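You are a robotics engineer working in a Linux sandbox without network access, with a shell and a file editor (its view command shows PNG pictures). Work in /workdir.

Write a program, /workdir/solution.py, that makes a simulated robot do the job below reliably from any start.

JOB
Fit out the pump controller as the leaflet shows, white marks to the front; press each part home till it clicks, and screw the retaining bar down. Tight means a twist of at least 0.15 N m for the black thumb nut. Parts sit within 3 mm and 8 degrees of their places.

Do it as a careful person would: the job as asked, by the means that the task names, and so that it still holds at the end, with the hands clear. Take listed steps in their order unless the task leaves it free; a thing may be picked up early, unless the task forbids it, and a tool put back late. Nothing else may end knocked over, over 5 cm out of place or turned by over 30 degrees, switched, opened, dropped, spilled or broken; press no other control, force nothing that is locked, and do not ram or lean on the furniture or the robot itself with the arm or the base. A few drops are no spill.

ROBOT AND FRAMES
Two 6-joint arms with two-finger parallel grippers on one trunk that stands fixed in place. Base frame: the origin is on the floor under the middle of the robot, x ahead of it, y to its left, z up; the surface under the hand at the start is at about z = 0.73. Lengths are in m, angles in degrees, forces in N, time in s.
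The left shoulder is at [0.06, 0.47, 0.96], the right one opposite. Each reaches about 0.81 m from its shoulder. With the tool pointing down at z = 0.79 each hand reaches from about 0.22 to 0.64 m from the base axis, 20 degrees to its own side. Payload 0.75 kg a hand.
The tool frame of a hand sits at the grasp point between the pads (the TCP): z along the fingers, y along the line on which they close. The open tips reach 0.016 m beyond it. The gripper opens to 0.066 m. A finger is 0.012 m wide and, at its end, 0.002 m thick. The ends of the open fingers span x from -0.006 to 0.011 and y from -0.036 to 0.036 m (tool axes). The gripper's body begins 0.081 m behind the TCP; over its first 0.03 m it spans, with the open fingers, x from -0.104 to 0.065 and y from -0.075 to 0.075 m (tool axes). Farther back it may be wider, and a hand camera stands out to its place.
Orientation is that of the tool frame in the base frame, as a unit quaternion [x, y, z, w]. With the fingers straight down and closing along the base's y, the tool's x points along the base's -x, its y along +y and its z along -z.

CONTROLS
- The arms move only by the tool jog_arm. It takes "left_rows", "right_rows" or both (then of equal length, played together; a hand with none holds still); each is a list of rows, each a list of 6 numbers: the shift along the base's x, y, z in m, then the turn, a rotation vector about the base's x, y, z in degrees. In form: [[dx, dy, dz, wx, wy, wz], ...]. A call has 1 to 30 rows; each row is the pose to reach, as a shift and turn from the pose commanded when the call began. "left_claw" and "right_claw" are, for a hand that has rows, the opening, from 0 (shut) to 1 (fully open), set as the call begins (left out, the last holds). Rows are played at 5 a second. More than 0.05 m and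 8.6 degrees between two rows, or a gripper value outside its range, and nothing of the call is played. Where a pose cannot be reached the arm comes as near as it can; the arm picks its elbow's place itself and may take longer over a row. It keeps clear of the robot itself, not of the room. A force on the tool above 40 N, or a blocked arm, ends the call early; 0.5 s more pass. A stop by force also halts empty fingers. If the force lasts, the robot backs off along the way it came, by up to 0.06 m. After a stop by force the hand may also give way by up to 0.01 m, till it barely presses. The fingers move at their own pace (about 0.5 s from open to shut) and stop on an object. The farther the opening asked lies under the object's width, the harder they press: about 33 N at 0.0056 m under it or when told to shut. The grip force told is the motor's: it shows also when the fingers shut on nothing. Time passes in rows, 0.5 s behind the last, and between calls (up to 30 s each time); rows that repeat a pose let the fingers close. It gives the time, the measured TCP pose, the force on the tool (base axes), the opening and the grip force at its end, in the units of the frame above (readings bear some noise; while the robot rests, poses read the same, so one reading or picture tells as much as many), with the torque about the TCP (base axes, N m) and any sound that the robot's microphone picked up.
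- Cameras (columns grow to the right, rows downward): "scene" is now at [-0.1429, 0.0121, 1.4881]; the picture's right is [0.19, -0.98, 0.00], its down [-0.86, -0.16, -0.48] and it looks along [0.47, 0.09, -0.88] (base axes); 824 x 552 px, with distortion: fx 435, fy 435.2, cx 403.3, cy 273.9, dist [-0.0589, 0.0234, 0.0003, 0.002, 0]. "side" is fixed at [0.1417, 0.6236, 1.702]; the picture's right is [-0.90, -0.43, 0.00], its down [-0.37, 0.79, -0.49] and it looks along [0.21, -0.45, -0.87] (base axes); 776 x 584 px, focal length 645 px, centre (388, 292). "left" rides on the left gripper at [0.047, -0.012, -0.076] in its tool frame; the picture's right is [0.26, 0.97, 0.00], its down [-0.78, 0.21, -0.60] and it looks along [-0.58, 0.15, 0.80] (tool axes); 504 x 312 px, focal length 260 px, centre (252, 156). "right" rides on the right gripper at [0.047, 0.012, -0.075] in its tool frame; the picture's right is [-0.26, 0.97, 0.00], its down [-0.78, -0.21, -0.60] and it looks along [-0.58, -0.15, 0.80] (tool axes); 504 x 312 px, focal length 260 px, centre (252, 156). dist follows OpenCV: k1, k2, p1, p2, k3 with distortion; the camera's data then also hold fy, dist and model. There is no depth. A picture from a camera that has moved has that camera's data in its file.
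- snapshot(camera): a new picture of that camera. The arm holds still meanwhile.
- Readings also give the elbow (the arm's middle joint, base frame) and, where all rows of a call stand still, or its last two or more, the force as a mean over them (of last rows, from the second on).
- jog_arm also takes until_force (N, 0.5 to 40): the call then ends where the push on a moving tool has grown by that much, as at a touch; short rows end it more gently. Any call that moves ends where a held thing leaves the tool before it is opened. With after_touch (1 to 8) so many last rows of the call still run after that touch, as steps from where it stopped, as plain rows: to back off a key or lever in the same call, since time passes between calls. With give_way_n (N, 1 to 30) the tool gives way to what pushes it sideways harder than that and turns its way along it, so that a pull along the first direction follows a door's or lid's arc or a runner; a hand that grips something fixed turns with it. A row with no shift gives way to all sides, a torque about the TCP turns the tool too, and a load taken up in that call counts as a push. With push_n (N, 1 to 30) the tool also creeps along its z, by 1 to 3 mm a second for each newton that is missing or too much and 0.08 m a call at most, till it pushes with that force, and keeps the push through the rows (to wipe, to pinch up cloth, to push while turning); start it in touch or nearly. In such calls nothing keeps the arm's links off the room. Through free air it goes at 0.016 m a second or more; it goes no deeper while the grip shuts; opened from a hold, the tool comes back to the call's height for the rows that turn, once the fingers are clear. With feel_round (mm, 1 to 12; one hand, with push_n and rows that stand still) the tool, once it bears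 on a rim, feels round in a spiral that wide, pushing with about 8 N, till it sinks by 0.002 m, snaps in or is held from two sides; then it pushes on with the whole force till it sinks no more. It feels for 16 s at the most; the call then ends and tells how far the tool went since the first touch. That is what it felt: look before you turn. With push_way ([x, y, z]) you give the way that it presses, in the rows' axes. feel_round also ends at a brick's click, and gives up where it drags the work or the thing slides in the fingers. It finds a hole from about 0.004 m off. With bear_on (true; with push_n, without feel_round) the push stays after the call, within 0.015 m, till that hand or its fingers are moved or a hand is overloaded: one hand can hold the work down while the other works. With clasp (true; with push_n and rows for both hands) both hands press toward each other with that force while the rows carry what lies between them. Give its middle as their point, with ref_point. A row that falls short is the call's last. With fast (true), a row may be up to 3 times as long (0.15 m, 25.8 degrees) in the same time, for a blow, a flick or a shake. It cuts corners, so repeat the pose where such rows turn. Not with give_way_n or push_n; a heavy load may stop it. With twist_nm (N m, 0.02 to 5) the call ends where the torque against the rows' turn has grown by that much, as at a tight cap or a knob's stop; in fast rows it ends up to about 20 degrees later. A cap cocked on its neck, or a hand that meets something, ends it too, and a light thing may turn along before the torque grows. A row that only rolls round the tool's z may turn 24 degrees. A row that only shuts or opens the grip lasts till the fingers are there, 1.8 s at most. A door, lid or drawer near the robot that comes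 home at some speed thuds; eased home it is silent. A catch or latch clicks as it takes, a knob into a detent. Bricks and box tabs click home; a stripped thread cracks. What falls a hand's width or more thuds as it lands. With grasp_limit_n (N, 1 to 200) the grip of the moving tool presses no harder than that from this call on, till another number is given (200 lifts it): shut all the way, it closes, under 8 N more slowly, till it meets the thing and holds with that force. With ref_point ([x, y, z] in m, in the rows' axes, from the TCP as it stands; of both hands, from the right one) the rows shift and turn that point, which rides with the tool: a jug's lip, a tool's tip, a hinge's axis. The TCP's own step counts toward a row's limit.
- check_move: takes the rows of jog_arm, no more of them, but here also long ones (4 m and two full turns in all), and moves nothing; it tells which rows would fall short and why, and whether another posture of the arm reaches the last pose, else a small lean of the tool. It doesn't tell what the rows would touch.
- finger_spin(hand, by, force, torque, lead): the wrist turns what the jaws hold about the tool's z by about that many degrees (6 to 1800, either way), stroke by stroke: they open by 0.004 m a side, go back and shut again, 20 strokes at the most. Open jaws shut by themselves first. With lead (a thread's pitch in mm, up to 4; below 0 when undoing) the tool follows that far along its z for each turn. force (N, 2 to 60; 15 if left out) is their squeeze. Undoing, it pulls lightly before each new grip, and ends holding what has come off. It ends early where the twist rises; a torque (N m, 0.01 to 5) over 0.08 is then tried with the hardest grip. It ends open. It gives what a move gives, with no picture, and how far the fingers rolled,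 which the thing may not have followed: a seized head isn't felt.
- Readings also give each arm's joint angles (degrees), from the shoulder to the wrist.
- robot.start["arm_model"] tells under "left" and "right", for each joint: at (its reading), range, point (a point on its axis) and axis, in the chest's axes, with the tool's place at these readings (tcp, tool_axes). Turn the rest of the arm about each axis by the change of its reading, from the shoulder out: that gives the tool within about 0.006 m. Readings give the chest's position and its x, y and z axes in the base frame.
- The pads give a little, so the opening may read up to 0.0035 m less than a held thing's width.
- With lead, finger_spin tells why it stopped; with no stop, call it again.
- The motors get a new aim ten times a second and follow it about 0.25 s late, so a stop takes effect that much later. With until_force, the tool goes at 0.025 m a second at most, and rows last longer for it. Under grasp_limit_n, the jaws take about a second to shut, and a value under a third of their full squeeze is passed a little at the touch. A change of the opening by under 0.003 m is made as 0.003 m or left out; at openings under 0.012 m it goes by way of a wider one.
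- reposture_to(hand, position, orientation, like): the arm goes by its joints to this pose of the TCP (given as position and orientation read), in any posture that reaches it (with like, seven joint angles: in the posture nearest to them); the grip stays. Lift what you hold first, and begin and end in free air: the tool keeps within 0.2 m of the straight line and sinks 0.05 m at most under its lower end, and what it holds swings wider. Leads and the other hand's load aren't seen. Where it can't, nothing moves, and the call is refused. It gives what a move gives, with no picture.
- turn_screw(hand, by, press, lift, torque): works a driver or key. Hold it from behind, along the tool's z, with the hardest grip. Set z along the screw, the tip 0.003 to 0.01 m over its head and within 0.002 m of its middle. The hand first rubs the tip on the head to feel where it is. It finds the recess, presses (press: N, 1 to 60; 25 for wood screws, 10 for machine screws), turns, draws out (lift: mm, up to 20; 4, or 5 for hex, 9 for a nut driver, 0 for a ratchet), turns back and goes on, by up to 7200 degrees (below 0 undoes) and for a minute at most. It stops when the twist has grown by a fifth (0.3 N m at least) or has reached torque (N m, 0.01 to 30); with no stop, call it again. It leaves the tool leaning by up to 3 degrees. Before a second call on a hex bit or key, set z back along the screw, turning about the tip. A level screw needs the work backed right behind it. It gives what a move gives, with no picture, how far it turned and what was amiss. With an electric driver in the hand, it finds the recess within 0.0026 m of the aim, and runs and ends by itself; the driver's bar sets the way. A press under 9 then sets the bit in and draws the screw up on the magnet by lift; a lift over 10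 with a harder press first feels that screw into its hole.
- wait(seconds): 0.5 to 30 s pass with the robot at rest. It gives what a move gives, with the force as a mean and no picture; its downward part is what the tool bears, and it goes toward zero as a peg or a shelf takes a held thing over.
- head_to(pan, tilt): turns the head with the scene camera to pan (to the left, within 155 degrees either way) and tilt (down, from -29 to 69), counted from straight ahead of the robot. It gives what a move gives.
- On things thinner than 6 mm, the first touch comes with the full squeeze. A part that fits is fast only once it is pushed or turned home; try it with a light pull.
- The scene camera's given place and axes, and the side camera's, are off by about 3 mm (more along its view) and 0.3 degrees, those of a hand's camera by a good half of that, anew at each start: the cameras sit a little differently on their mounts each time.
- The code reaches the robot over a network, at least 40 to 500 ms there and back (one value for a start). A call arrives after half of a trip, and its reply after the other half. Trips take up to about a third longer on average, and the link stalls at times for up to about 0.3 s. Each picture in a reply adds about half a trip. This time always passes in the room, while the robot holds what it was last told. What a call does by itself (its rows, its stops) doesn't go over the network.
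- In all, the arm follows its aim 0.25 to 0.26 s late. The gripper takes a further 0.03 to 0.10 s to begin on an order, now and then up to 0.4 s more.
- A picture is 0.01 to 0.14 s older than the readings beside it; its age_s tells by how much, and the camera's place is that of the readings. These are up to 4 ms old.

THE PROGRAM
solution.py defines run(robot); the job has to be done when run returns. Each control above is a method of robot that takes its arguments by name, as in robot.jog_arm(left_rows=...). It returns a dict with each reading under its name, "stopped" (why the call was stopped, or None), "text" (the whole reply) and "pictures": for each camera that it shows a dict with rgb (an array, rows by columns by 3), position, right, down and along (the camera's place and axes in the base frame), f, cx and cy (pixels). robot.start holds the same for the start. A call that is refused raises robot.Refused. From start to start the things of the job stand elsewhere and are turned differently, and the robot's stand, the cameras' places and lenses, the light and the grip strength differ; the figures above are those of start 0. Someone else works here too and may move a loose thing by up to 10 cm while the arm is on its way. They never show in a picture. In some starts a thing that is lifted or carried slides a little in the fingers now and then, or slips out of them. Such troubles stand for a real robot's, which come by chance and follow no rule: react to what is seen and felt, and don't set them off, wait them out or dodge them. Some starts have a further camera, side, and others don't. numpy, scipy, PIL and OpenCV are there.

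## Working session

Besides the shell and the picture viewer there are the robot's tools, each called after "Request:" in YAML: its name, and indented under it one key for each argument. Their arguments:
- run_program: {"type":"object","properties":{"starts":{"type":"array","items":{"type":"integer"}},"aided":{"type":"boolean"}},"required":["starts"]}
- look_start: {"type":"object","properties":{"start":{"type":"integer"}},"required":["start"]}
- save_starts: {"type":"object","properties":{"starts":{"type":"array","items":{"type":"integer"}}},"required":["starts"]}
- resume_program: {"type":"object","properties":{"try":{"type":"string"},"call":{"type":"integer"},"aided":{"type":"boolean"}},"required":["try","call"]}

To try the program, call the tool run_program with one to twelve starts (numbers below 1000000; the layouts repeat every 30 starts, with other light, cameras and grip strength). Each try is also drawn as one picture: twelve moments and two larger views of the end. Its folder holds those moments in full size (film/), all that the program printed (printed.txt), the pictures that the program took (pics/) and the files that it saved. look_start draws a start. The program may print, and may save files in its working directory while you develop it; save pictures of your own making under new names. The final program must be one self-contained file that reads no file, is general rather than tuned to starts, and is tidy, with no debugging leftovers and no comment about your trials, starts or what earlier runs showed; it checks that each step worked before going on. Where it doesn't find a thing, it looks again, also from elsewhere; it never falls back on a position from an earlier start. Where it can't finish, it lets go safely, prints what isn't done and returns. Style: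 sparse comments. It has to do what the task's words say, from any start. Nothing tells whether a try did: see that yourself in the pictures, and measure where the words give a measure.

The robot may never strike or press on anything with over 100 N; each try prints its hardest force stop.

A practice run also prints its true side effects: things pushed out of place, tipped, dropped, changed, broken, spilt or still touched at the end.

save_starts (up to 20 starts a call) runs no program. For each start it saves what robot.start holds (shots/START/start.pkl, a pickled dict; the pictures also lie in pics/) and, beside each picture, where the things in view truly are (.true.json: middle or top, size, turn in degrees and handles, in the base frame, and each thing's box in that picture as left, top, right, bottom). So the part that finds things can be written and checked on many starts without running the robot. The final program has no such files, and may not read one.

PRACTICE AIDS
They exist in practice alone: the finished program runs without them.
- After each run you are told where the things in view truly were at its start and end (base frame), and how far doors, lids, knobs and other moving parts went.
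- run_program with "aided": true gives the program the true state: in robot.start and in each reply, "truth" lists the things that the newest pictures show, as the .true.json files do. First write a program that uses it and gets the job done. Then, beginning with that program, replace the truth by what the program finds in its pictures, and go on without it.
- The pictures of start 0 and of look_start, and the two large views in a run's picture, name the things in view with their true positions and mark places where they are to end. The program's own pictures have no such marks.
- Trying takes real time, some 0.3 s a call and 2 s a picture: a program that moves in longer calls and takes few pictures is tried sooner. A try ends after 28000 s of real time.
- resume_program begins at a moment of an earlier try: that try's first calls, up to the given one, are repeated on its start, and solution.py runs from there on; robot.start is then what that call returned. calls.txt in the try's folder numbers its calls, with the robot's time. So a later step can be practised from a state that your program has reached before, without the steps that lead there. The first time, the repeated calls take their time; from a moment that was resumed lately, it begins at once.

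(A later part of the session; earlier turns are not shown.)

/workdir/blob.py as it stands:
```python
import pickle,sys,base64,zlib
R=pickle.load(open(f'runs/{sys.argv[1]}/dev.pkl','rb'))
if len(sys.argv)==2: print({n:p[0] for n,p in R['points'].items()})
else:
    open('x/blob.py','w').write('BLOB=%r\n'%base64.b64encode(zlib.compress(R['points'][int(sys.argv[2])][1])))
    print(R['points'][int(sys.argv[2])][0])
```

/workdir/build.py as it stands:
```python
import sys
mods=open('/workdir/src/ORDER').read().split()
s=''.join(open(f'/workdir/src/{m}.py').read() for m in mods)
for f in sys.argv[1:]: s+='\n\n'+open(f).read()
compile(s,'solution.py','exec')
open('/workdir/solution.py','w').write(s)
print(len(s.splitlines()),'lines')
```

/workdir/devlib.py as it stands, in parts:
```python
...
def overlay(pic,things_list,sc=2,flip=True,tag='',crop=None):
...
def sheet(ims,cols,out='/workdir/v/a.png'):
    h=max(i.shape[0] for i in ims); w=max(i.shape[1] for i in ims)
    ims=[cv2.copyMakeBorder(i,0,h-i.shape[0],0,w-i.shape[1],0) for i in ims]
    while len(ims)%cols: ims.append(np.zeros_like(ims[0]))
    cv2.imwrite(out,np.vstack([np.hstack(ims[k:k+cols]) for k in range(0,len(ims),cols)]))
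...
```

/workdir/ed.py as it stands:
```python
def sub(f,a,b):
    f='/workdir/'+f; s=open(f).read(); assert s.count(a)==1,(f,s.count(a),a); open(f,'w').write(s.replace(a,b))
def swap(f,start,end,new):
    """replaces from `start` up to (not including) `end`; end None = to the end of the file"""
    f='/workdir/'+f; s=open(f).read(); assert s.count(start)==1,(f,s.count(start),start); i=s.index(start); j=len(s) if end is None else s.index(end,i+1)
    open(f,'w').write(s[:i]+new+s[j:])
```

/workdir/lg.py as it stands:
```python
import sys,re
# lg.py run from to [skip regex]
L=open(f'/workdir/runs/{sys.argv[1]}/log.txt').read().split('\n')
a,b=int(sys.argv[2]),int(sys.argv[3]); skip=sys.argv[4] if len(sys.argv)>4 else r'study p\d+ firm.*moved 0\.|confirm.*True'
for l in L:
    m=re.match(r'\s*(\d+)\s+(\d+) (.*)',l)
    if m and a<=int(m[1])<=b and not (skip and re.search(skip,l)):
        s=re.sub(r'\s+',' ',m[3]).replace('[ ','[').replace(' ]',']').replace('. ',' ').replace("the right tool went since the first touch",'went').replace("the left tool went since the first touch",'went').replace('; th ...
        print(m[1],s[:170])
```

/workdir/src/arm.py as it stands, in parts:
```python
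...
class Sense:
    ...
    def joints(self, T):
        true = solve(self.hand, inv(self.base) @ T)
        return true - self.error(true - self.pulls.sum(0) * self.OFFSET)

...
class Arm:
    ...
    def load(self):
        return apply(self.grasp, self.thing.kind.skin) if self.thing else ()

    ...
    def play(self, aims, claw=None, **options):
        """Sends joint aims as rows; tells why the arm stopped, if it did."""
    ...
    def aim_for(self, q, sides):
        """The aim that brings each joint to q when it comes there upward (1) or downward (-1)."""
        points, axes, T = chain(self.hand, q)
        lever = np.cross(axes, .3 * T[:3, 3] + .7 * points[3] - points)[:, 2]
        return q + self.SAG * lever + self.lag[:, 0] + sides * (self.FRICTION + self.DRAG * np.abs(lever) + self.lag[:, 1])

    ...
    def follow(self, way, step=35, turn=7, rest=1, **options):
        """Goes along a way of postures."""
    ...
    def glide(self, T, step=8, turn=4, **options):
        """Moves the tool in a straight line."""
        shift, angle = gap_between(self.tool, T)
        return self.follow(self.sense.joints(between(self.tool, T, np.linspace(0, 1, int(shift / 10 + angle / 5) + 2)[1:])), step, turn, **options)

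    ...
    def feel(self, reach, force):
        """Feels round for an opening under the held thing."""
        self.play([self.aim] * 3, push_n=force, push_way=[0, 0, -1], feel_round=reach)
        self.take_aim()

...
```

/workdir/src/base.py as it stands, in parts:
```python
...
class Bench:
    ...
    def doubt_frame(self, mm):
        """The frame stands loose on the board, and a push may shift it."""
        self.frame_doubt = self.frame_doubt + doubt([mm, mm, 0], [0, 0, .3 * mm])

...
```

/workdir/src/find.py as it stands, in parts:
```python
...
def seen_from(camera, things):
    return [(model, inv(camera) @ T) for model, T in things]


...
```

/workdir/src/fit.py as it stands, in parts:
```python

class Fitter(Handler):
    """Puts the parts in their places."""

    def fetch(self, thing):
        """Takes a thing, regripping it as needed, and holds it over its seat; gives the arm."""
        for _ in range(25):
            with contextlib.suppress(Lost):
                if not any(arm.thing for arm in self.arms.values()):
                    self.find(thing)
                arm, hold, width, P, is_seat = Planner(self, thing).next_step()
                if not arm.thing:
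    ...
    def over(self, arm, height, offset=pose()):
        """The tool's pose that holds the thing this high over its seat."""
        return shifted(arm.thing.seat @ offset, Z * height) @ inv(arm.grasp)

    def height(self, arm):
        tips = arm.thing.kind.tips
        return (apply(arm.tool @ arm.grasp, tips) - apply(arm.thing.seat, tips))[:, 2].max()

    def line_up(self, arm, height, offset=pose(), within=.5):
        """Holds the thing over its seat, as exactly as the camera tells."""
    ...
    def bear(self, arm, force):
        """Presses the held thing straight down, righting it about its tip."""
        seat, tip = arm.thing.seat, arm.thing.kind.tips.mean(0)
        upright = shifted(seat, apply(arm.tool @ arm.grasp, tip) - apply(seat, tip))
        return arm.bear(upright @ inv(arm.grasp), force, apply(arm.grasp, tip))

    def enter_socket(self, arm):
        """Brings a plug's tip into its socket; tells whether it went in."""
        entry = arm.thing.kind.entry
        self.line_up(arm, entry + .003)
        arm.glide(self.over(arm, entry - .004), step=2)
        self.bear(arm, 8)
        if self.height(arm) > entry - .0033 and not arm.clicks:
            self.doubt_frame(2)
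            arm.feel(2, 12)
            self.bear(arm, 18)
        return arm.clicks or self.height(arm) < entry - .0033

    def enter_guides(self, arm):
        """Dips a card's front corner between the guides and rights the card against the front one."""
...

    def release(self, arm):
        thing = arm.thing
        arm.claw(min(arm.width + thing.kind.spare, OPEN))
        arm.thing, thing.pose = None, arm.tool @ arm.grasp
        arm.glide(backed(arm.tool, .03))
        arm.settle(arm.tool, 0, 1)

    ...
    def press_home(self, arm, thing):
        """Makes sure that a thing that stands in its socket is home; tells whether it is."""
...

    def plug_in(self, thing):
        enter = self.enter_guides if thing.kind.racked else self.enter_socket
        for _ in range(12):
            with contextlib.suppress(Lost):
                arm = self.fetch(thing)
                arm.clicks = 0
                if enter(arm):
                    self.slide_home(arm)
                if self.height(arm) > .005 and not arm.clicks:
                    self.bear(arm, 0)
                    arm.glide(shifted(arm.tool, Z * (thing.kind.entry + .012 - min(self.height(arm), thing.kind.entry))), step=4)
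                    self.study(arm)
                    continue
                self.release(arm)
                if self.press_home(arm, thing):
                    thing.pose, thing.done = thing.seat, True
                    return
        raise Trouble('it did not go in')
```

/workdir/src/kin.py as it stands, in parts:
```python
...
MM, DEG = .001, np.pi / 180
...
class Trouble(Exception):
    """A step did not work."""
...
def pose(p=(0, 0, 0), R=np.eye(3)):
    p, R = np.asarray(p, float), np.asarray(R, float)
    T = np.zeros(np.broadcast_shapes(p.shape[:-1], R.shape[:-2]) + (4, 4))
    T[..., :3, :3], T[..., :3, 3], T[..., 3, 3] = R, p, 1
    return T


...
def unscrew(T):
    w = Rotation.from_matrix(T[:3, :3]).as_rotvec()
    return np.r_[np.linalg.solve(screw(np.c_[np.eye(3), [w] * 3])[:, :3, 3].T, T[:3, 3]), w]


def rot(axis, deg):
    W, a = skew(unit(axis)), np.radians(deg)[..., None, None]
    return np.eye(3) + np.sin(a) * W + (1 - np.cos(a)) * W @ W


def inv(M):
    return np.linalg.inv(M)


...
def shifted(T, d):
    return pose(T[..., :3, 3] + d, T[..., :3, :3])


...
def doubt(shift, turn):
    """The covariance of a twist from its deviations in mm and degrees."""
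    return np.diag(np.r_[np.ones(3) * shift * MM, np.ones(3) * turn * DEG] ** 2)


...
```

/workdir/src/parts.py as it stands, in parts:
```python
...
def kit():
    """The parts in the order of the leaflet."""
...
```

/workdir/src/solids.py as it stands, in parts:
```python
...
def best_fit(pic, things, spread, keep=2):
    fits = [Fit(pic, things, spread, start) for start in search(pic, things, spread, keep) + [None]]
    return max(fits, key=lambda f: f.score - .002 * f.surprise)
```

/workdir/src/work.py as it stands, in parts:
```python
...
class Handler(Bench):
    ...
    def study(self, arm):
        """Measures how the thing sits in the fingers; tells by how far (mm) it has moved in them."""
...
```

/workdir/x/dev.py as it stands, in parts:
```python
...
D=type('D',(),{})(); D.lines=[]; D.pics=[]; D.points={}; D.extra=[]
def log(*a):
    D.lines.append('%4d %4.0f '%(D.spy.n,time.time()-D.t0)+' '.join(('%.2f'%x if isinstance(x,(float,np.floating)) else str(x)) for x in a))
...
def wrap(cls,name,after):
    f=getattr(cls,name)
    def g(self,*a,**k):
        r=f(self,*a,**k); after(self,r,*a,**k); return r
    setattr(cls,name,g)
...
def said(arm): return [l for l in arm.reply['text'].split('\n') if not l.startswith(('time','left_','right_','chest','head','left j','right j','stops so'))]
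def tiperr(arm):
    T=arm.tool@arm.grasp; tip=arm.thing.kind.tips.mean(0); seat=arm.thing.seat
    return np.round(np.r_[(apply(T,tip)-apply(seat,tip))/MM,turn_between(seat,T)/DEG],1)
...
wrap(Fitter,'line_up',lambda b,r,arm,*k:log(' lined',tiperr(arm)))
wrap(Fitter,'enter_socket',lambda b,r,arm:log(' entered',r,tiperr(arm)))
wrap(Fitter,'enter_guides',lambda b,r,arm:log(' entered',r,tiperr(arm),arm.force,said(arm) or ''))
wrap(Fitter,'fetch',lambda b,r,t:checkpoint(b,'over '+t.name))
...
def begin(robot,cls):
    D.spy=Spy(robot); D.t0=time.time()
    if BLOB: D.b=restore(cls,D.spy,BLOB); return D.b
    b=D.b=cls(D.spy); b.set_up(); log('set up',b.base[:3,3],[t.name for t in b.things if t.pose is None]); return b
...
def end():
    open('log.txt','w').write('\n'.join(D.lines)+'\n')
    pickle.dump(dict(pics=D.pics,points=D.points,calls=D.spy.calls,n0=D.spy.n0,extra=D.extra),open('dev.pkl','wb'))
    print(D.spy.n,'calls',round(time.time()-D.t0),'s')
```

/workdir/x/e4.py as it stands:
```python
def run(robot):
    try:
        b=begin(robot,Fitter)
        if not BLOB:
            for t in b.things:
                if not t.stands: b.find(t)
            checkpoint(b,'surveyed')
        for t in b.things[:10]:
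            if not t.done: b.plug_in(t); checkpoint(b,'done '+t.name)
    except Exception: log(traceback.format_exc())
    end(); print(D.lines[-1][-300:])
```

```bash
cd /workdir && python lg.py 023_start4 354 520 'confirm.*True|## point|picked True|plan' | cut -c1-130 | head -120
```

```text
357  frame 0.71 2427 2.45 [-0.6 -1.5 -0.4] 0.78
359  frame 0.74 1944 1.31 [-0.6 -1.3 -0.4] 0.50
361  frame 0.59 378 0.15 [-0.6 -1.3 -0.4] 0.43
368  study p4 firm 0.67 1.22 0.67 moved 0.95 gap 13.0 
370  study p5 firm 0.72 0.50 0.72 moved 0.76 gap 13.0 [0.7 0.1 70.1 0.3 -0 -0.]
372  study p6 firm 0.69 0.08 0.69 moved 0.39 gap 13.0 [4.1 0.5 66.2 0 -5.2 0.1]
375  study p7 firm 0.66 0.05 0.66 moved 0.28 gap 13.0 [0.5 0.8 64.8 0.1 -4.8 -0.1]
378  study p8 firm 0.68 0.30 0.69 moved 0.60 gap 13.0 [3.5 -0.4 66.4 -0 -5.3 0.2]
380  study p9 firm 0.65 0.34 0.67 moved 0.53 gap 13.0 [3.3 -0.6 65.9 -0.1 -5.2 0.1]
382  lined [3.5 -0 66.5 0 -5.2 0.2]
384  study p10 firm 0.72 1.40 0.72 moved 1.32 gap 13.0 [1.3 0.7 43.6 0.1 0.3 -0.2]
385  entered True [0.9 1.4 5.4 0.2 -0.1 -0.] [1.5 0.2 6.7] 
386  bear 16 [1.6 1.3 3.3 0.1 -0.3 -0.1] [2.4 -2.1 16.7] 
387  bear 16 [1.4 1.6 1.1 0 0.1 -0.2] [-0.7 1.4 10.9] 
388  bear 16 [1.5 1.7 0.9 0.1 0.1 -0.2] [1.5 -1.3 14.8] 
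389  bear 22 [1 1.9 -1.1 0.2 0.2 -0.2] [2.4 -3 21.1] ['heard: snap']
390  bear 0 [0.8 1.5 -0.9 0.1 0.2 -0.3] [2.6 -2.1 1.6] 
391  frame 0.69 1746 0.25 [-0.5 -1.3 -0.5] 0.47
391  study p11 firm 0.64 0.14 0.65 moved 0.41 gap 13.0 [0.4 1.1 -1.1 0.1 0.1 -0.1]
395  frame 0.67 1827 0.52 [-0.3 -1.2 -0.4] 0.33
395  rise p12 red card -0.53 0.70 [0.1 0.1 -0.5 -0.5 0.4 0.2]
404  study p15 firm 0.63 1.30 0.64 moved 1.12 gap 13.0 
406  study p16 firm 0.73 0.16 0.73 moved 0.39 gap 13.0 [-1 -2.3 69.4 -0.1 -0.1 -0.]
408  study p17 firm 0.68 0.01 0.68 moved 0.06 gap 13.0 [2 -0.8 65.1 -0.3 -5 -0.1]
411  study p18 firm 0.68 0.00 0.68 moved 0.06 gap 13.0 [3.1 -0.7 66.1 -0.1 -4.9 0.4]
413  study p19 firm 0.68 0.00 0.68 moved 0.08 gap 13.0 [2.8 -0.7 65.7 -0.1 -5 -0.1]
416  study p20 firm 0.71 0.01 0.71 moved 0.09 gap 13.0 [1.6 1.2 64.7 0.2 -4.8 0.2]
418  lined [2.4 -0.9 66.2 -0.3 -5 -0.2]
420  study p21 firm 0.72 0.10 0.73 moved 0.44 gap 13.0 [0.6 0.4 41.6 0.3 0.1 -0.]
421  entered True [1 0.8 5.9 0.3 -0.1 -0.] [0.9 0.2 6.4] 
422  bear 16 [0.9 1 2.9 0 -0 -0.] [3.2 -3.1 13.3] 
423  bear 16 [0.6 1 -0.6 0.1 0.1 -0.1] [0.5 -1.2 9.3] ['heard: snap']
424  bear 0 [0.4 0.9 -0.9 0 0.2 -0.] [1.8 -1.1 4.1] 
425  frame 0.70 1542 0.14 [-0.1 -1.1 -0.4] 0.43
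425  study p22 firm 0.74 0.03 0.74 moved 0.18 gap 13.0 [0.1 0.5 -1.2 0.1 0.2 0.]
429  rise p23 yellow card 0.09 0.72 [-0 0.1 0.1 -0.1 -0 0.1]
438  study p26 firm 0.52 1.84 0.54 moved 0.85 gap 13.0 
441  study p27 firm 0.50 2.17 0.53 moved 1.57 gap 13.0 [0.2 -0.3 72.5 -0.1 -0.7 0.4]
443  study p28 firm 0.52 0.66 0.53 moved 1.15 gap 13.0 [3.8 -1 66.6 -0.1 -5.6 0.2]
446  study p29 firm 0.54 0.16 0.54 moved 0.54 gap 13.0 [3.8 -0.3 65.2 -0.1 -5.3 0.2]
449  study p30 firm 0.54 0.06 0.54 moved 0.33 gap 13.0 [4.2 -0.6 64.7 -0.3 -5.2 -0.3]
452  study p31 firm 0.54 0.01 0.54 moved 0.08 gap 13.0 [3.3 0.1 66.4 -0 -5.1 -0.2]
452  lined [3.3 0.1 66.4 -0 -5.1 -0.2]
454  study p32 firm 0.53 0.05 0.53 moved 0.26 gap 13.0 [2.4 -0.6 42.7 0.2 -0.5 0.1]
455  entered True [1 -0.6 5.7 -0.3 -0.4 0.1] [0.6 -1.3 8.4] 
456  bear 16 [0.4 -0.4 5.3 -0.1 0.1 0.2] [-5.1 4.8 15.1] 
457  bear 22 [0.4 -0 5.2 -0 0.1 0.] [3.5 -3.9 23.9] 
458  bear 28 [0.4 0.1 5.1 0.1 0.1 0.1] [-3.8 5.1 23.9] 
459  bear 34 [0.6 0.3 5.1 0.1 0 0.1] [2.1 -3.6 38.4] 
460  bear 0 [0.6 0.1 5.4 0.1 -0.1 0.1] [0.3 -0.7 3.5] 
461  frame 0.57 1527 0.17 [-0 -1.1 -0.3] 0.59
461  study p33 firm 0.54 0.94 0.55 moved 1.14 gap 13.0 [2 -0.9 5.3 -0.4 -0.6 0.1]
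462  bear 0 [0.7 -0.8 7.5 -0.3 -0.3 0.] [-6.3 6.4 -4.7] 
464  frame 0.60 1554 0.21 [-0.2 -1.3 -0.3] 0.35
464  study p34 firm 0.56 0.23 0.56 moved 0.53 gap 13.0 [2.4 -0.4 63.4 0 -0.5 0.4]
466  study p35 firm 0.58 0.13 0.58 moved 0.47 gap 13.0 [1 -0.7 71.8 -0.2 -0.3 -0.1]
468  study p36 firm 0.52 0.10 0.53 moved 0.28 gap 13.0 [3.7 0.6 65.6 0.2 -5 -0.2]
471  study p37 firm 0.52 0.02 0.52 moved 0.16 gap 13.0 [4.4 0.1 65.6 0.1 -5.3 0.1]
474  study p38 firm 0.52 0.02 0.52 moved 0.16 gap 13.0 [3.8 -0.1 65.8 -0.1 -5 0.1]
477  study p39 firm 0.52 0.01 0.52 moved 0.13 gap 13.0 [3.7 0.6 65.5 0.2 -5.2 0.1]
478  lined [3.4 -0.1 66.7 0 -5.2 -0.3]
480  study p40 firm 0.53 0.03 0.53 moved 0.21 gap 13.0 [2.7 -0.5 42.7 0.1 -0.2 -0.]
481  entered True [0.8 -0.7 5.5 -0.3 -0.1 0.1] [1.7 -2 8.2] 
482  bear 16 [0.6 -0.3 5.2 0.1 0.2 0.2] [-4.6 6.1 14.2] 
483  bear 22 [0.7 -0.2 5.1 0 0.1 0.3] [4.2 -4.2 25.7] 
484  bear 28 [0.8 -0.4 5.1 -0 0 0.3] [2.1 -0.9 28.5] 
485  bear 34 [0.8 -0.1 4.9 0 -0 0.2] [0.4 -2.1 34.1] 
486  bear 0 [0.6 -0.3 5.3 0 -0 0.3] [-4.5 2.8 -1.7] 
487  frame 0.56 1518 0.06 [0 -1.2 -0.2] 0.47
487  study p41 firm 0.55 0.88 0.55 moved 1.17 gap 13.0 [2.1 -1.2 5.3 -0.4 -0.6 0.2]
488  bear 0 [0.8 -1 5.8 -0.3 -0.2 0.1] [-4.8 5.3 -2.6] 
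490  frame 0.58 1512 0.22 [-0.1 -1.2 -0.3] 0.31
490  study p42 firm 0.59 0.35 0.61 moved 0.67 gap 13.0 [2.4 -1.1 65 0.1 -0.5 0.1]
492  study p43 firm 0.62 0.12 0.62 moved 0.44 gap 13.0 [1.4 -0.2 71.4 0.2 -0.2 0.1]
494  study p44 firm 0.59 0.06 0.59 moved 0.22 gap 13.0 [3.2 0.5 65.9 0.1 -4.8 -0.3]
497  study p45 firm 0.51 0.02 0.51 moved 0.14 gap 13.0 [4.1 0.4 64.7 0.3 -5.3 0.2]
500  study p46 firm 0.58 0.01 0.58 moved 0.10 gap 13.0 [2.9 0.5 65.7 0.1 -5.1 0.1]
500  lined [2.9 0.5 65.7 0.1 -5.1 0.1]
502  study p47 firm 0.56 0.04 0.56 moved 0.18 gap 13.0 [2.8 -0.7 42.7 -0 -0.4 0.2]
503  entered True [1 -1 6.4 -0.3 -0.2 0.2] [-2 1.6 9.2] 
504  bear 16 [0.8 -0.5 5.3 -0.1 -0.1 0.2] [-0.9 1.4 14.7] 
505  bear 16 [0.7 -0.3 5.3 -0 -0 0.2] [-2.7 2.4 14.7] 
506  bear 22 [0.6 -0.1 5.3 0 0 0.1] [-0.3 -0.1 21.3] 
507  bear 28 [0.4 -0 5.1 -0 0.1 0.1] [-1.4 3.2 25.4] 
508  bear 34 [0.3 0.6 5.1 0.1 0.1 -0.2] [2.7 -2.3 35.9] 
509  bear 0 [0.3 0.5 5.5 0.2 0 -0.2] [-2.5 1.8 0.6] 
510  frame 0.56 1554 0.02 [-0.2 -1.1 -0.2] 0.45
510  study p48 firm 0.51 1.13 0.53 moved 1.26 gap 13.0 [1.9 -0.5 5.3 -0.4 -0.5 -0.2]
511  bear 0 [0.9 -0.4 5.8 -0.5 -0.3 -0.1] [-4.2 4.8 -0.4] 
513  frame 0.60 1605 0.06 [-0.2 -1.1 -0.2] 0.35
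513  study p49 firm 0.62 0.32 0.62 moved 0.58 gap 13.0 [1.3 0.2 64.7 0.1 -0.5 0.1]
515  study p50 firm 0.61 0.11 0.62 moved 0.39 gap 13.0 [-0.2 0.4 71.3 0.2 -0.3 -0.]
517  study p51 firm 0.55 0.04 0.55 moved 0.20 gap 13.0 [3.5 -0.9 66.3 -0 -5.2 -0.1]
519  study p52 firm 0.56 0.01 0.56 moved 0.11 gap 13.0 [3.8 -0.4 66.4 -0.1 -5.2 -0.2]
```

```bash
cd /workdir && python pv.py 2 1.5 0 023_start4 22 25 32 33
```

```text
(no output)
```

View /workdir/v/a.png

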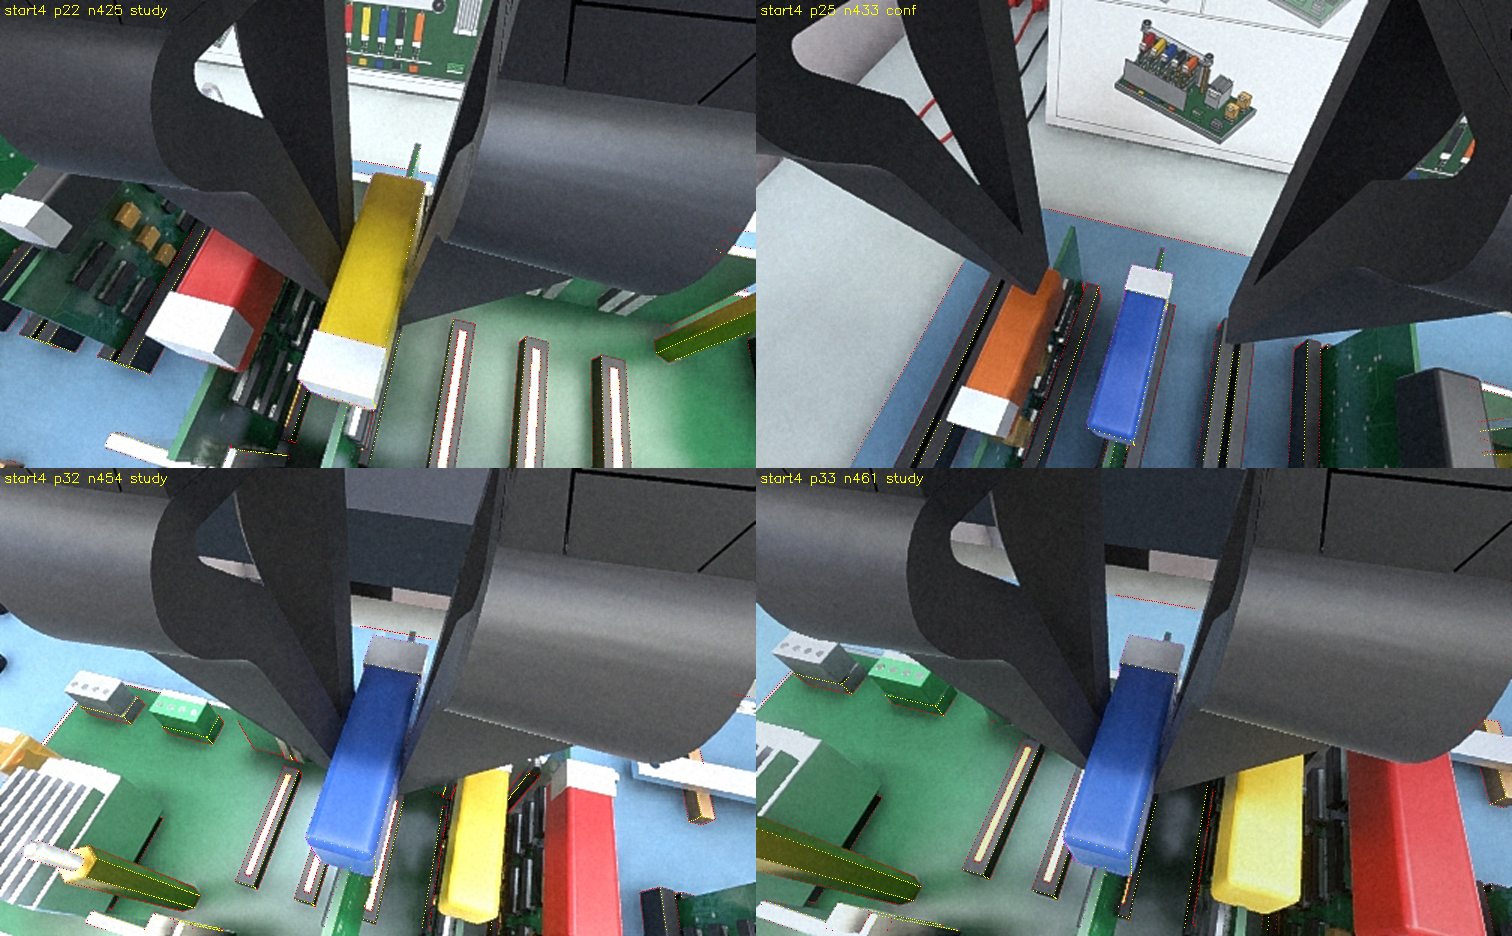

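```bash
cd /workdir && python lg.py 023_start4 520 730 'confirm.*True|## point|picked True|plan|frame|study|lined' | cut -c1-110 | awk '/entered/ || /bear 34/ || /stopped/ || /heard/'; python lg.py 023_start4 715 730 | tail -4; python lg.py 023_start4 715 730 XX| tail -4; cat > t1.py <<'E'
from pv import *
R=load('023_start4'); K=kit(); ims=[]
for k in 33,41,48:
    d=R['pics'][k]; p=getpic(d)
    for i in 5,6,7:
        seat=d['frame']@K[i].seat; T=d['show'][-1][1] if i==7 else seat
        others=[(K[j].kind.model,d['show'][-1][1] if j==7 else d['frame']@K[j].seat) for j in (5,6,7) if j!=i]
        f=best_fit(p,seen_from(p.place,[(K[i].kind.model,T),(p.fixed,pose())]+others),doubt([2,2,4],1))
        print(k,K[i].name,round(f.score,2),(unscrew(inv(seat)@p.place@f.pose)/np.r_[[MM]*3,[DEG]*3]).round(1))
d=R['pics'][33]; p=getpic(d)
sheet([overlay(p,[seen_from(p.place,[(K[7].kind.model,d['show'][-1][1])])],sc=5,crop=((245,125),1100))],1)
E
python t1.py
```

```text
525  entered True [0.9 -1.1 6.1 -0.3 -0.1 0.1] [1.5 -0.4 9.7] 
529  bear 34 [0.5 0.1 5.2 -0 0.1 0.1] [-3.2 3 28.] 
546  entered True [0.8 -0.4 6.2 -0.1 -0.1 0.2] [-1.2 2.4 11.] 
550  bear 34 [0.7 0.4 5 0.2 0.2 0.] [4.2 -3.9 39.5] 
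572  entered True [0.4 -0 6.1 0 0.1 -0.] [-1.4 1.9 8.7] 
576  bear 34 [0.2 0.5 5 0.2 0.1 -0.1] [1.5 0.1 34.4] 
593  entered True [0.6 -0.7 6.1 -0.2 -0.1 0.2] [-0.5 -0.3 8.5] 
597 stopped stopped in row 5 (left hand): the force on the tool passed its limit at 40 N (the readings are fro
597  bear 34 [0.1 0.1 5.6 0.2 0.2 0.1] [-2.5 0.6 1.3] ['stopped in row 5 (left hand): the force on the tool pa
618  entered True [0.2 -0 6.3 0.2 0.2 0.2] [-1.5 1.4 8.9] 
623  bear 34 [0.7 0.2 4.8 0 -0.1 0.1] [-0.3 0.1 33.1] 
637  entered True [0.3 -0.3 5.9 -0.2 0 -0.] [0.9 1.2 9.7] 
641  bear 34 [0.3 0.8 5.1 0.1 0 0.] [-1 0.3 33.3] 
662  entered True [0.6 -0.4 6.5 -0 -0.1 0.2] [-1.3 0.5 8.5] 
667  bear 34 [0.4 0.1 4.9 -0 0.1 0.1] [1.8 -0.9 35.4] 
686  entered True [0.9 -0.7 6.5 -0.3 -0.3 0.] [-1 0.8 8.6] 
691  bear 34 [0.7 -0.1 5.2 0 0.1 0.] [3.8 -2.2 32.5] 
712  entered True [0.6 -0.2 5.8 -0.1 -0.1 0.1] [0 -0.6 10.1] 
716  bear 34 [0.4 -0 5.3 0.1 0 0.1] [-0.9 0.6 31.8] 
717  bear 0 [-0.3 -0.5 5.5 -0.2 0.4 0.1] [3.1 -2.2 5.1] 
718  frame 0.57 1560 0.14 [-0.1 -1.2 -0.2] 0.44
719  bear 0 [0.7 -0.5 6 -0.1 -0.2 0.2] [-7.5 5.8 -3.1] 
721 Traceback (most recent call last):
718  study p115 firm 0.60 0.35 0.61 moved 0.75 gap 13.0 [1.2 -0.6 5.1 -0.2 -0.2 0.1]
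719  bear 0 [0.7 -0.5 6 -0.1 -0.2 0.2] [-7.5 5.8 -3.1] 
721  study p116 firm 0.63 0.13 0.64 moved 0.32 gap 13.0 [1.5 -0.5 65.2 -0 -0.3 0.1]
721 Traceback (most recent call last):
33 red card 0.77 [-0.   2.3 -1.5  1.1 -0.2 -0.1]
33 yellow card 0.73 [ 0.7  0.1  0.5  0.3 -0.4  0. ]
33 blue card 0.55 [ 2.7 -1.5  5.5 -0.7 -0.9  0.1]
41 red card 0.78 [-0.   2.2 -1.8  1.  -0.2 -0.1]
41 yellow card 0.73 [ 1.   0.   0.4  0.4 -0.5  0. ]
41 blue card 0.55 [ 2.6 -1.7  5.4 -0.7 -0.9  0.2]
48 red card 0.74 [-0.6  2.2 -1.6  1.  -0.3 -0.1]
48 yellow card 0.73 [ 0.8  0.1  0.4  0.4 -0.4 -0.1]
48 blue card 0.53 [ 2.5 -1.3  5.5 -0.8 -0.8 -0.2]
```

View /workdir/v/a.png

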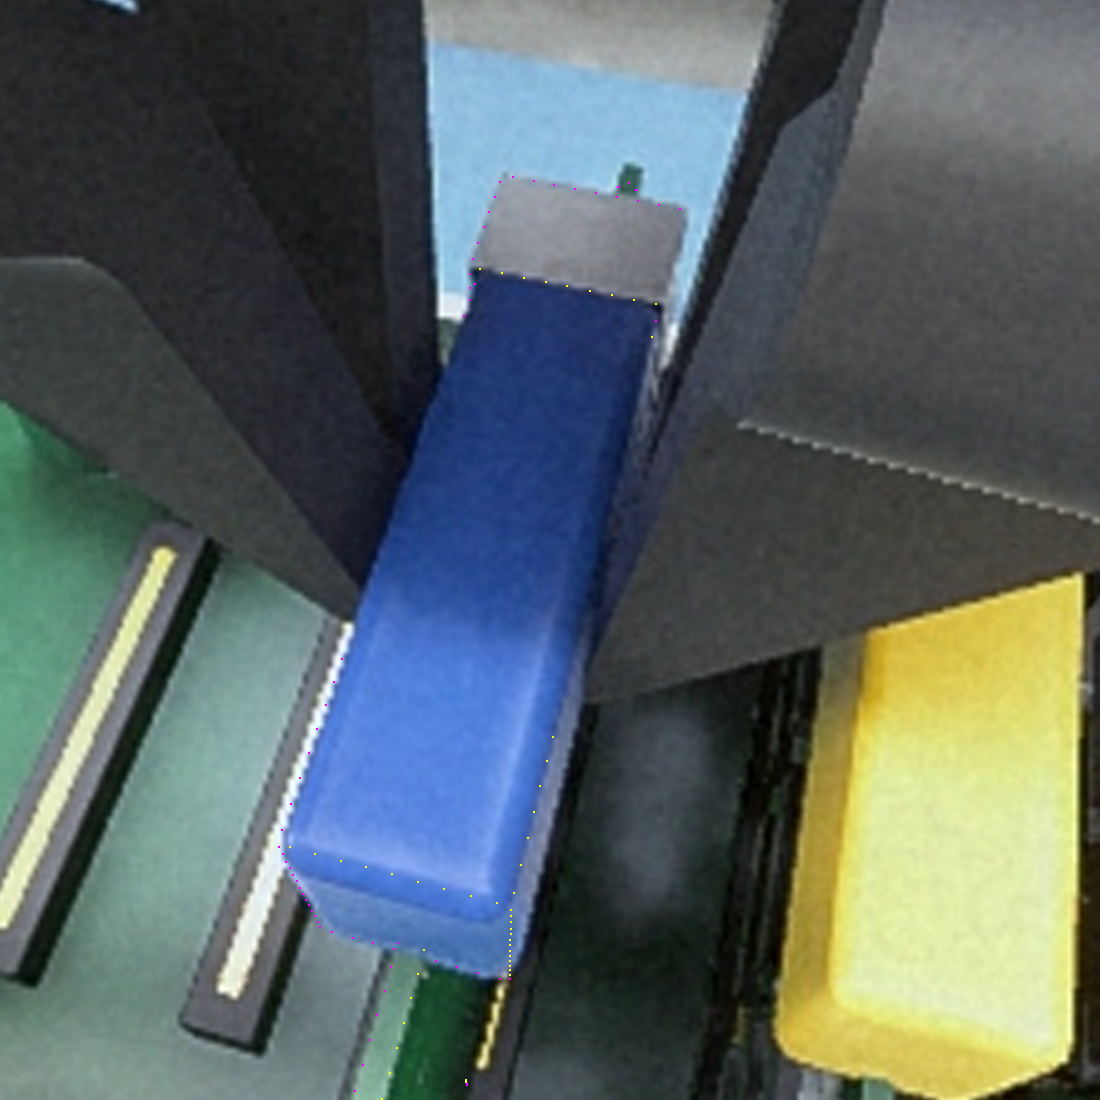

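```bash
cd /workdir && python blob.py 023_start4 && python blob.py 023_start4 441 && cat > x/e5.py <<'E'
def run(robot):
    try:
        b=begin(robot,Fitter); a=b.arms['left']; t=a.thing; a.clicks=0
        b.enter_guides(a)
        mid=np.array([0,0,.035])
        for x,y,r,p in (0,0,0,0),(2.5,0,0,0),(-2.5,0,0,0),(0,2,0,0),(0,-2,0,0),(0,0,1.5,0),(0,0,-1.5,0),(0,0,0,2),(0,0,0,-2),(4,0,0,0),(0,0,0,0):
            off=pose(mid+np.array([x,y,0])*MM,rot(X,r)@rot(Y,p))@pose(-mid)
            a.glide(b.over(a,.014),step=3); a.glide(b.over(a,.012,off),step=3); a.glide(b.over(a,0,off),step=2)
            log('try',x,y,r,p,tiperr(a),a.force,a.torque,said(a))
            if a.clicks: break
    except Exception: log(traceback.format_exc())
    end(); print('\n'.join(l for l in D.lines if 'try' in l or 'Trace' in l))
E
python build.py x/dev.py x/blob.py x/e5.py
```

```text
{370: 'over red card', 395: 'done red card', 406: 'over yellow card', 429: 'done yellow card', 441: 'over blue card', 466: 'over blue card', 492: 'over blue card', 515: 'over blue card', 536: 'over blue card', 557: 'over blue card', 583: 'over blue card', 604: 'over blue card', 630: 'over blue card', 648: 'over blue card', 674: 'over blue card', 698: 'over blue card'}
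over blue card
1676 lines
```

Request:
resume_program:
  try: "023_start4"
  call: 441

```text
start 4: the program ran to its end; ended at 893 s after 46 calls; force stops 0; side effects: rack blue is still touched; picture: runs/024_start4/film.png
truly, at the start (base frame, m): retaining bar middle [0.287, 0.41, 0.756], turned -90.0 degrees; red plug-in card middle [0.417, 0.364, 0.793], turned -90.0 degrees; yellow plug-in card middle [0.417, 0.499, 0.793], turned -90.0 degrees; blue plug-in card middle [0.417, 0.411, 0.793], turned 90.0 degrees; black plug-in card middle [0.417, 0.319, 0.793], turned -90.0 degrees; orange plug-in card middle [0.417, 0.454, 0.793], turned -90.0 degrees; supply module middle [0.371, -0.352, 0.758], turned -90.0 degrees; amber relay middle [0.456, -0.175, 0.75], turned -105.0 degrees; amber relay middle [0.382, -0.266, 0.75], turned -112.0 degrees; green terminal plug middle [0.277, -0.076, 0.748], turned -146.0 degrees; grey terminal plug middle [0.402, -0.131, 0.748], turned 123.0 degrees; black thumb nut middle [0.314, -0.178, 0.747], turned 71.0 degrees; black thumb nut middle [0.254, -0.224, 0.747], turned -110.0 degrees; controller frame middle [0.392, 0.1, 0.807], turned -90.0 degrees; controller kit board middle [0.362, 0.1, 0.745], turned -90.0 degrees; controller leaflet middle [0.707, 0.328, 0.863], turned -90.0 degrees
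truly, at the end (base frame, m): retaining bar middle [0.287, 0.41, 0.756], turned -90.0 degrees; red plug-in card middle [0.392, 0.227, 0.819], turned -90.0 degrees; yellow plug-in card middle [0.392, 0.195, 0.819], turned -90.0 degrees; blue plug-in card middle [0.392, 0.163, 0.823], turned -91.0 degrees; black plug-in card middle [0.417, 0.318, 0.793], turned -90.0 degrees; orange plug-in card middle [0.417, 0.453, 0.793], turned -90.0 degrees; supply module middle [0.418, 0.019, 0.798], turned -91.0 degrees; amber relay middle [0.39, -0.043, 0.788], turned -90.0 degrees; amber relay middle [0.442, -0.043, 0.788], turned -90.0 degrees; green terminal plug middle [0.335, 0.025, 0.779], turned -91.0 degrees; grey terminal plug middle [0.335, -0.035, 0.779], turned -91.0 degrees; black thumb nut middle [0.314, -0.178, 0.747], turned 71.0 degrees; black thumb nut middle [0.254, -0.224, 0.747], turned -110.0 degrees; controller frame middle [0.391, 0.099, 0.807], turned -91.0 degrees; controller kit board middle [0.362, 0.1, 0.745], turned -90.0 degrees; controller leaflet middle [0.707, 0.328, 0.863], turned -90.0 degrees
487 calls 165 s
 457   44 try 0 0 0 0 [ 0.7 -0.6  5.3 -0.5 -0.2  0.1] [-1.2  1.4 16.4] [0.35 0.33 0.1 ] []
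 460   55 try 2.50 0 0 0 [ 0.6 -1.   5.2 -0.2  0.   0.2] [-5.2  3.5 17.9] [0.3  0.22 0.04] []
 463   67 try -2.50 0 0 0 [ 0.6 -1.   4.  -0.5 -0.5  0.1] [-0.4  0.4 13.6] [ 0.34  0.13 -0.01] []
 466   80 try 0 2 0 0 [ 0.4 -0.6  3.6 -0.4 -0.2  0.1] [-2.7  1.8 14.7] [0.17 0.3  0.01] []
 469   91 try 0 -2 0 0 [ 0.1 -0.5  4.9  0.1  0.1  0.3] [-3.3  3.8 22.4] [0.33 0.36 0.02] []
 472  104 try 0 0 1.50 0 [ 0.2  1.7  3.6  1.6 -0.1  0.2] [-1.4  2.6 17.6] [0.1  0.34 0.07] []
 475  117 try 0 0 -1.50 0 [ 0.3 -1.9  3.3 -1.7 -0.2  0.2] [-2.   1.3 16. ] [0.45 0.31 0.04] []
 478  128 try 0 0 0 2 [-2.  -0.7  4.4  0.   2.   0.1] [-4.7  2.7 20.4] [0.26 0.47 0.08] []
 481  139 try 0 0 0 -2 [ 1.2 -0.8  5.  -0.2 -2.1  0.1] [-5.1  3.4 21.9] [0.39 0.34 0.11] []
 484  154 try 4 0 0 0 [ 0.6 -0.7  4.   0.   0.3  0.1] [-7.7  5.  19.9] [0.35 0.28 0.06] []
 487  165 try 0 0 0 0 [ 0.9 -0.9  2.6 -0.1 -0.2  0.1] [-3.7  2.6 20. ] [0.38 0.29 0.02] []
```

```bash
cd /workdir && cat > x/e5.py <<'E'
def run(robot):
    try:
        b=begin(robot,Fitter); a=b.arms['left']; t=a.thing; a.clicks=0
        b.enter_guides(a)
        mid=np.array([0,0,.035])
        for r,deg in [(0,0),(2,0),(0,1.2),(2,1)]*4:
            a.glide(b.over(a,.014),step=3); b.study(a)
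            way=[]
            for k,z in enumerate(np.linspace(8,1.5,18)):
                u=rot(Z,k*60.)@X*(k<17)
                way.append(b.over(a,z*MM,pose(mid+u*r*MM,rot(np.cross(Z,u)+1e-9*X,-deg*(k<17)))@pose(-mid)))
            a.glide(way[0],step=3)
            a.play([a.aim_for(q,np.sign(q-p)) for p,q in zip(a.sense.joints(np.array(way[:1]+way[:-1])),a.sense.joints(np.array(way)))])
            log('try',r,deg,tiperr(a),a.force,said(a))
            if a.clicks: break
    except Exception: log(traceback.format_exc())
    end(); print('\n'.join(l for l in D.lines if 'try' in l or 'Trace' in l))
E
python build.py x/dev.py x/blob.py x/e5.py
```

```text
1681 lines
```

Request:
resume_program:
  try: "023_start4"
  call: 441

```text
start 4: the program ran to its end; ended at 971 s after 78 calls; force stops 0; side effects: rack blue is still touched; picture: runs/025_start4/film.png
truly, at the start (base frame, m): retaining bar middle [0.287, 0.41, 0.756], turned -90.0 degrees; red plug-in card middle [0.417, 0.364, 0.793], turned -90.0 degrees; yellow plug-in card middle [0.417, 0.499, 0.793], turned -90.0 degrees; blue plug-in card middle [0.417, 0.411, 0.793], turned 90.0 degrees; black plug-in card middle [0.417, 0.319, 0.793], turned -90.0 degrees; orange plug-in card middle [0.417, 0.454, 0.793], turned -90.0 degrees; supply module middle [0.371, -0.352, 0.758], turned -90.0 degrees; amber relay middle [0.456, -0.175, 0.75], turned -105.0 degrees; amber relay middle [0.382, -0.266, 0.75], turned -112.0 degrees; green terminal plug middle [0.277, -0.076, 0.748], turned -146.0 degrees; grey terminal plug middle [0.402, -0.131, 0.748], turned 123.0 degrees; black thumb nut middle [0.314, -0.178, 0.747], turned 71.0 degrees; black thumb nut middle [0.254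, -0.224, 0.747], turned -110.0 degrees; controller frame middle [0.392, 0.1, 0.807], turned -90.0 degrees; controller kit board middle [0.362, 0.1, 0.745], turned -90.0 degrees; controller leaflet middle [0.707, 0.328, 0.863], turned -90.0 degrees
truly, at the end (base frame, m): retaining bar middle [0.287, 0.41, 0.756], turned -90.0 degrees; red plug-in card middle [0.392, 0.227, 0.819], turned -90.0 degrees; yellow plug-in card middle [0.392, 0.195, 0.819], turned -90.0 degrees; blue plug-in card middle [0.392, 0.163, 0.825], turned -91.0 degrees; black plug-in card middle [0.417, 0.318, 0.793], turned -90.0 degrees; orange plug-in card middle [0.417, 0.453, 0.793], turned -90.0 degrees; supply module middle [0.418, 0.019, 0.798], turned -91.0 degrees; amber relay middle [0.39, -0.043, 0.788], turned -90.0 degrees; amber relay middle [0.442, -0.043, 0.788], turned -90.0 degrees; green terminal plug middle [0.335, 0.025, 0.779], turned -91.0 degrees; grey terminal plug middle [0.335, -0.035, 0.779], turned -91.0 degrees; black thumb nut middle [0.314, -0.178, 0.747], turned 71.0 degrees; black thumb nut middle [0.254, -0.224, 0.747], turned -110.0 degrees; controller frame middle [0.391, 0.099, 0.807], turned -91.0 degrees; controller kit board middle [0.362, 0.1, 0.745], turned -90.0 degrees; controller leaflet middle [0.707, 0.328, 0.863], turned -90.0 degrees
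519 calls 291 s
 459   40 try 0 0 [ 0.8 -0.1  5.4 -0.1 -0.3  0.1] [-3.1  3.4 10.5] []
 463   55 try 2 0 [ 0.5 -0.5  5.5 -0.1 -0.2  0.3] [ 3.3 -4.4  0.6] []
 467   70 try 0 1.20 [-0.  -0.8  5.2 -0.2  0.   0.3] [-4.5  3.5  8.4] []
 471   85 try 2 1 [-0.2 -0.5  5.1 -0.2  0.2  0.3] [-8.7  8.2  7.6] []
 475   99 try 0 0 [ 0.6 -0.5  4.9 -0.2 -0.2  0.1] [-0.3  0.7 12.6] []
 479  114 try 2 0 [ 0.4 -0.4  5.4 -0.1 -0.2  0.1] [ 2.6 -3.  -0.1] []
 483  131 try 0 1.20 [-0.8 -0.5  5.  -0.   0.1  0.4] [-7.6  7.1 10.1] []
 487  150 try 2 1 [-0.3 -0.8  5.  -0.2  0.1  0.4] [-6.5  5.2  8.1] []
 491  168 try 0 0 [-0.3 -0.2  5.1 -0.1  0.2 -0.1] [ 0.3  0.5 11.6] []
 495  185 try 2 0 [ 0.6 -0.8  5.4 -0.2 -0.2  0.1] [ 2.8 -2.6  1.8] []
 499  202 try 0 1.20 [-0.3 -0.6  5.3 -0.1 -0.   0.4] [-7.3  6.5  5.3] []
 503  220 try 2 1 [-0.1 -0.2  5.5 -0.1  0.2  0.1] [-3.6  4.7  6.9] []
 507  237 try 0 0 [ 0.2 -0.1  5.2 -0.1 -0.   0.1] [ 1.   0.7 12.3] []
 511  254 try 2 0 [ 0.6 -0.6  5.5 -0.2 -0.3  0.3] [ 5.3 -6.6  1.2] []
 515  272 try 0 1.20 [ 0.2 -1.1  4.8 -0.3  0.1  0.4] [-7.6  7.1  9.6] []
 519  291 try 2 1 [ 0.1 -0.5  5.4  0.   0.   0.4] [-8.1  7.6  7.2] []
```

```bash
cd /workdir && python - <<'E'
from ed import *
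swap('src/fit.py','    def enter_socket(','    def release(','''    def into_socket(self, arm):
        """Brings a plug's tip into its socket and pushes it down; tells whether it is in."""
        entry = arm.thing.kind.entry
        self.line_up(arm, entry + .003)
        arm.glide(self.over(arm, entry - .004), step=2)
        self.bear(arm, 8)
        for reach in 2, 1.5:
            if self.height(arm) > entry - .0033 and not arm.clicks:
                self.doubt_frame(2)
                arm.feel(reach, 12)
                self.bear(arm, 18)
        if self.height(arm) < entry - .0033:
            self.push(arm)
        self.bear(arm, 0)
        self.study(arm)
        return arm.clicks or self.height(arm) < .005

    def into_slot(self, arm):
        """Dips a card's front corner between the guides, rights the card against the front one and pushes it down."""
        entry, corner = arm.thing.kind.entry, arm.thing.kind.tips[0]
        self.line_up(arm, entry + .008, swung(corner, 3, 0, 0, -5), 1)
        steps = (-4, 3, -5), (-4.5, -2.3, -5), (-6, -2.3, -2.5), (-8, -2, 0), (-11, 0, 0)
        way = [self.over(arm, entry + z * MM, swung(corner, x, 0, 0, pitch)) for z, x, pitch in steps]
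        arm.follow(arm.sense.joints(np.array(way)), step=2.5, turn=1)
        self.study(arm)
        if self.height(arm) > entry - .005:
            return False
        for x, y, roll in (0, 0, 0), (-2, 1.5, 0), (0, 0, 1.5), (2, -1.5, 0), (0, 0, -1.5), (-3, 0, 1), (3, 0, -1), (0, 0, 0):
            offset = swung(Z * .035, x, y, roll, 0)
            arm.glide(self.over(arm, .012, offset), step=4)
            arm.glide(self.over(arm, 0, offset), step=2)
            self.push(arm)
            if arm.clicks or self.height(arm) < .0025:
                break
        self.bear(arm, 0)
        self.study(arm)
        return arm.clicks or self.height(arm) < .007

    def push(self, arm):
        """Pushes the held thing down, harder and harder, until it clicks."""
        force = 18
        self.doubt_frame(1)
        for _ in range(12):
            before = self.height(arm)
            if arm.clicks or force > (34 if before < .008 else 26) or self.bear(arm, force):
                break
            force += 8 * (before - self.height(arm) < .8 * MM)

''')
swap('src/fit.py','    def plug_in(',None,'''    def plug_in(self, thing):
        insert = self.into_slot if thing.kind.racked else self.into_socket
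        for _ in range(12):
            with contextlib.suppress(Lost):
                arm = self.fetch(thing)
                arm.clicks = 0
                if not insert(arm):
                    arm.glide(shifted(arm.tool, Z * (thing.kind.entry + .012 - min(self.height(arm), thing.kind.entry))), step=4)
                    self.study(arm)
                    continue
                self.release(arm)
                if self.press_home(arm, thing):
                    thing.pose, thing.done = thing.seat, True
                    return
        raise Trouble('it did not go in')
''')
sub('src/fit.py','''

class Fitter(''','''

def swung(point, x, y, roll, pitch):
    """A turn (degrees) about a point, with a level shift (mm)."""
    return pose(point + np.array([x, y, 0]) * MM, rot(X, roll) @ rot(Y, pitch)) @ pose(-point)


class Fitter(''')
sub('x/dev.py',"""wrap(Fitter,'enter_socket',lambda b,r,arm:log(' entered',r,tiperr(arm)))
wrap(Fitter,'enter_guides',lambda b,r,arm:log(' entered',r,tiperr(arm),arm.force,said(arm) or ''))""","""wrap(Fitter,'into_socket',lambda b,r,arm:log(' IN',r,tiperr(arm)))
wrap(Fitter,'into_slot',lambda b,r,arm:log(' IN',r,tiperr(arm)))
wrap(Fitter,'push',lambda b,r,arm:log(' pushed',arm.clicks,tiperr(arm)))""")
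E
python build.py x/dev.py x/blob.py x/e4.py
```

```text
1686 lines
```

Request:
resume_program:
  try: "023_start4"
  call: 441

```text
start 4: the program ran to its end; ended at 963 s after 89 calls; force stops 0; side effects: none; picture: runs/026_start4/film.png
truly, at the start (base frame, m): retaining bar middle [0.287, 0.41, 0.756], turned -90.0 degrees; red plug-in card middle [0.417, 0.364, 0.793], turned -90.0 degrees; yellow plug-in card middle [0.417, 0.499, 0.793], turned -90.0 degrees; blue plug-in card middle [0.417, 0.411, 0.793], turned 90.0 degrees; black plug-in card middle [0.417, 0.319, 0.793], turned -90.0 degrees; orange plug-in card middle [0.417, 0.454, 0.793], turned -90.0 degrees; supply module middle [0.371, -0.352, 0.758], turned -90.0 degrees; amber relay middle [0.456, -0.175, 0.75], turned -105.0 degrees; amber relay middle [0.382, -0.266, 0.75], turned -112.0 degrees; green terminal plug middle [0.277, -0.076, 0.748], turned -146.0 degrees; grey terminal plug middle [0.402, -0.131, 0.748], turned 123.0 degrees; black thumb nut middle [0.314, -0.178, 0.747], turned 71.0 degrees; black thumb nut middle [0.254, -0.224, 0.747], turned -110.0 degrees; controller frame middle [0.392, 0.1, 0.807], turned -90.0 degrees; controller kit board middle [0.362, 0.1, 0.745], turned -90.0 degrees; controller leaflet middle [0.707, 0.328, 0.863], turned -90.0 degrees
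truly, at the end (base frame, m): retaining bar middle [0.287, 0.41, 0.756], turned -90.0 degrees; red plug-in card middle [0.392, 0.227, 0.819], turned -90.0 degrees; yellow plug-in card middle [0.392, 0.195, 0.819], turned -90.0 degrees; blue plug-in card middle [0.391, 0.163, 0.819], turned -91.0 degrees; black plug-in card middle [0.391, 0.131, 0.819], turned -90.0 degrees; orange plug-in card middle [0.391, 0.1, 0.819], turned -91.0 degrees; supply module middle [0.418, 0.019, 0.798], turned -91.0 degrees; amber relay middle [0.389, -0.043, 0.788], turned -90.0 degrees; amber relay middle [0.442, -0.043, 0.788], turned -90.0 degrees; green terminal plug middle [0.335, 0.025, 0.779], turned -91.0 degrees; grey terminal plug middle [0.335, -0.035, 0.779], turned -91.0 degrees; black thumb nut middle [0.314, -0.178, 0.747], turned 71.0 degrees; black thumb nut middle [0.254, -0.224, 0.747], turned -110.0 degrees; controller frame middle [0.391, 0.099, 0.807], turned -91.0 degrees; controller kit board middle [0.362, 0.1, 0.745], turned -90.0 degrees; controller leaflet middle [0.707, 0.328, 0.863], turned -90.0 degrees
530 calls 215 s
 530  215 ## point done orange card
```

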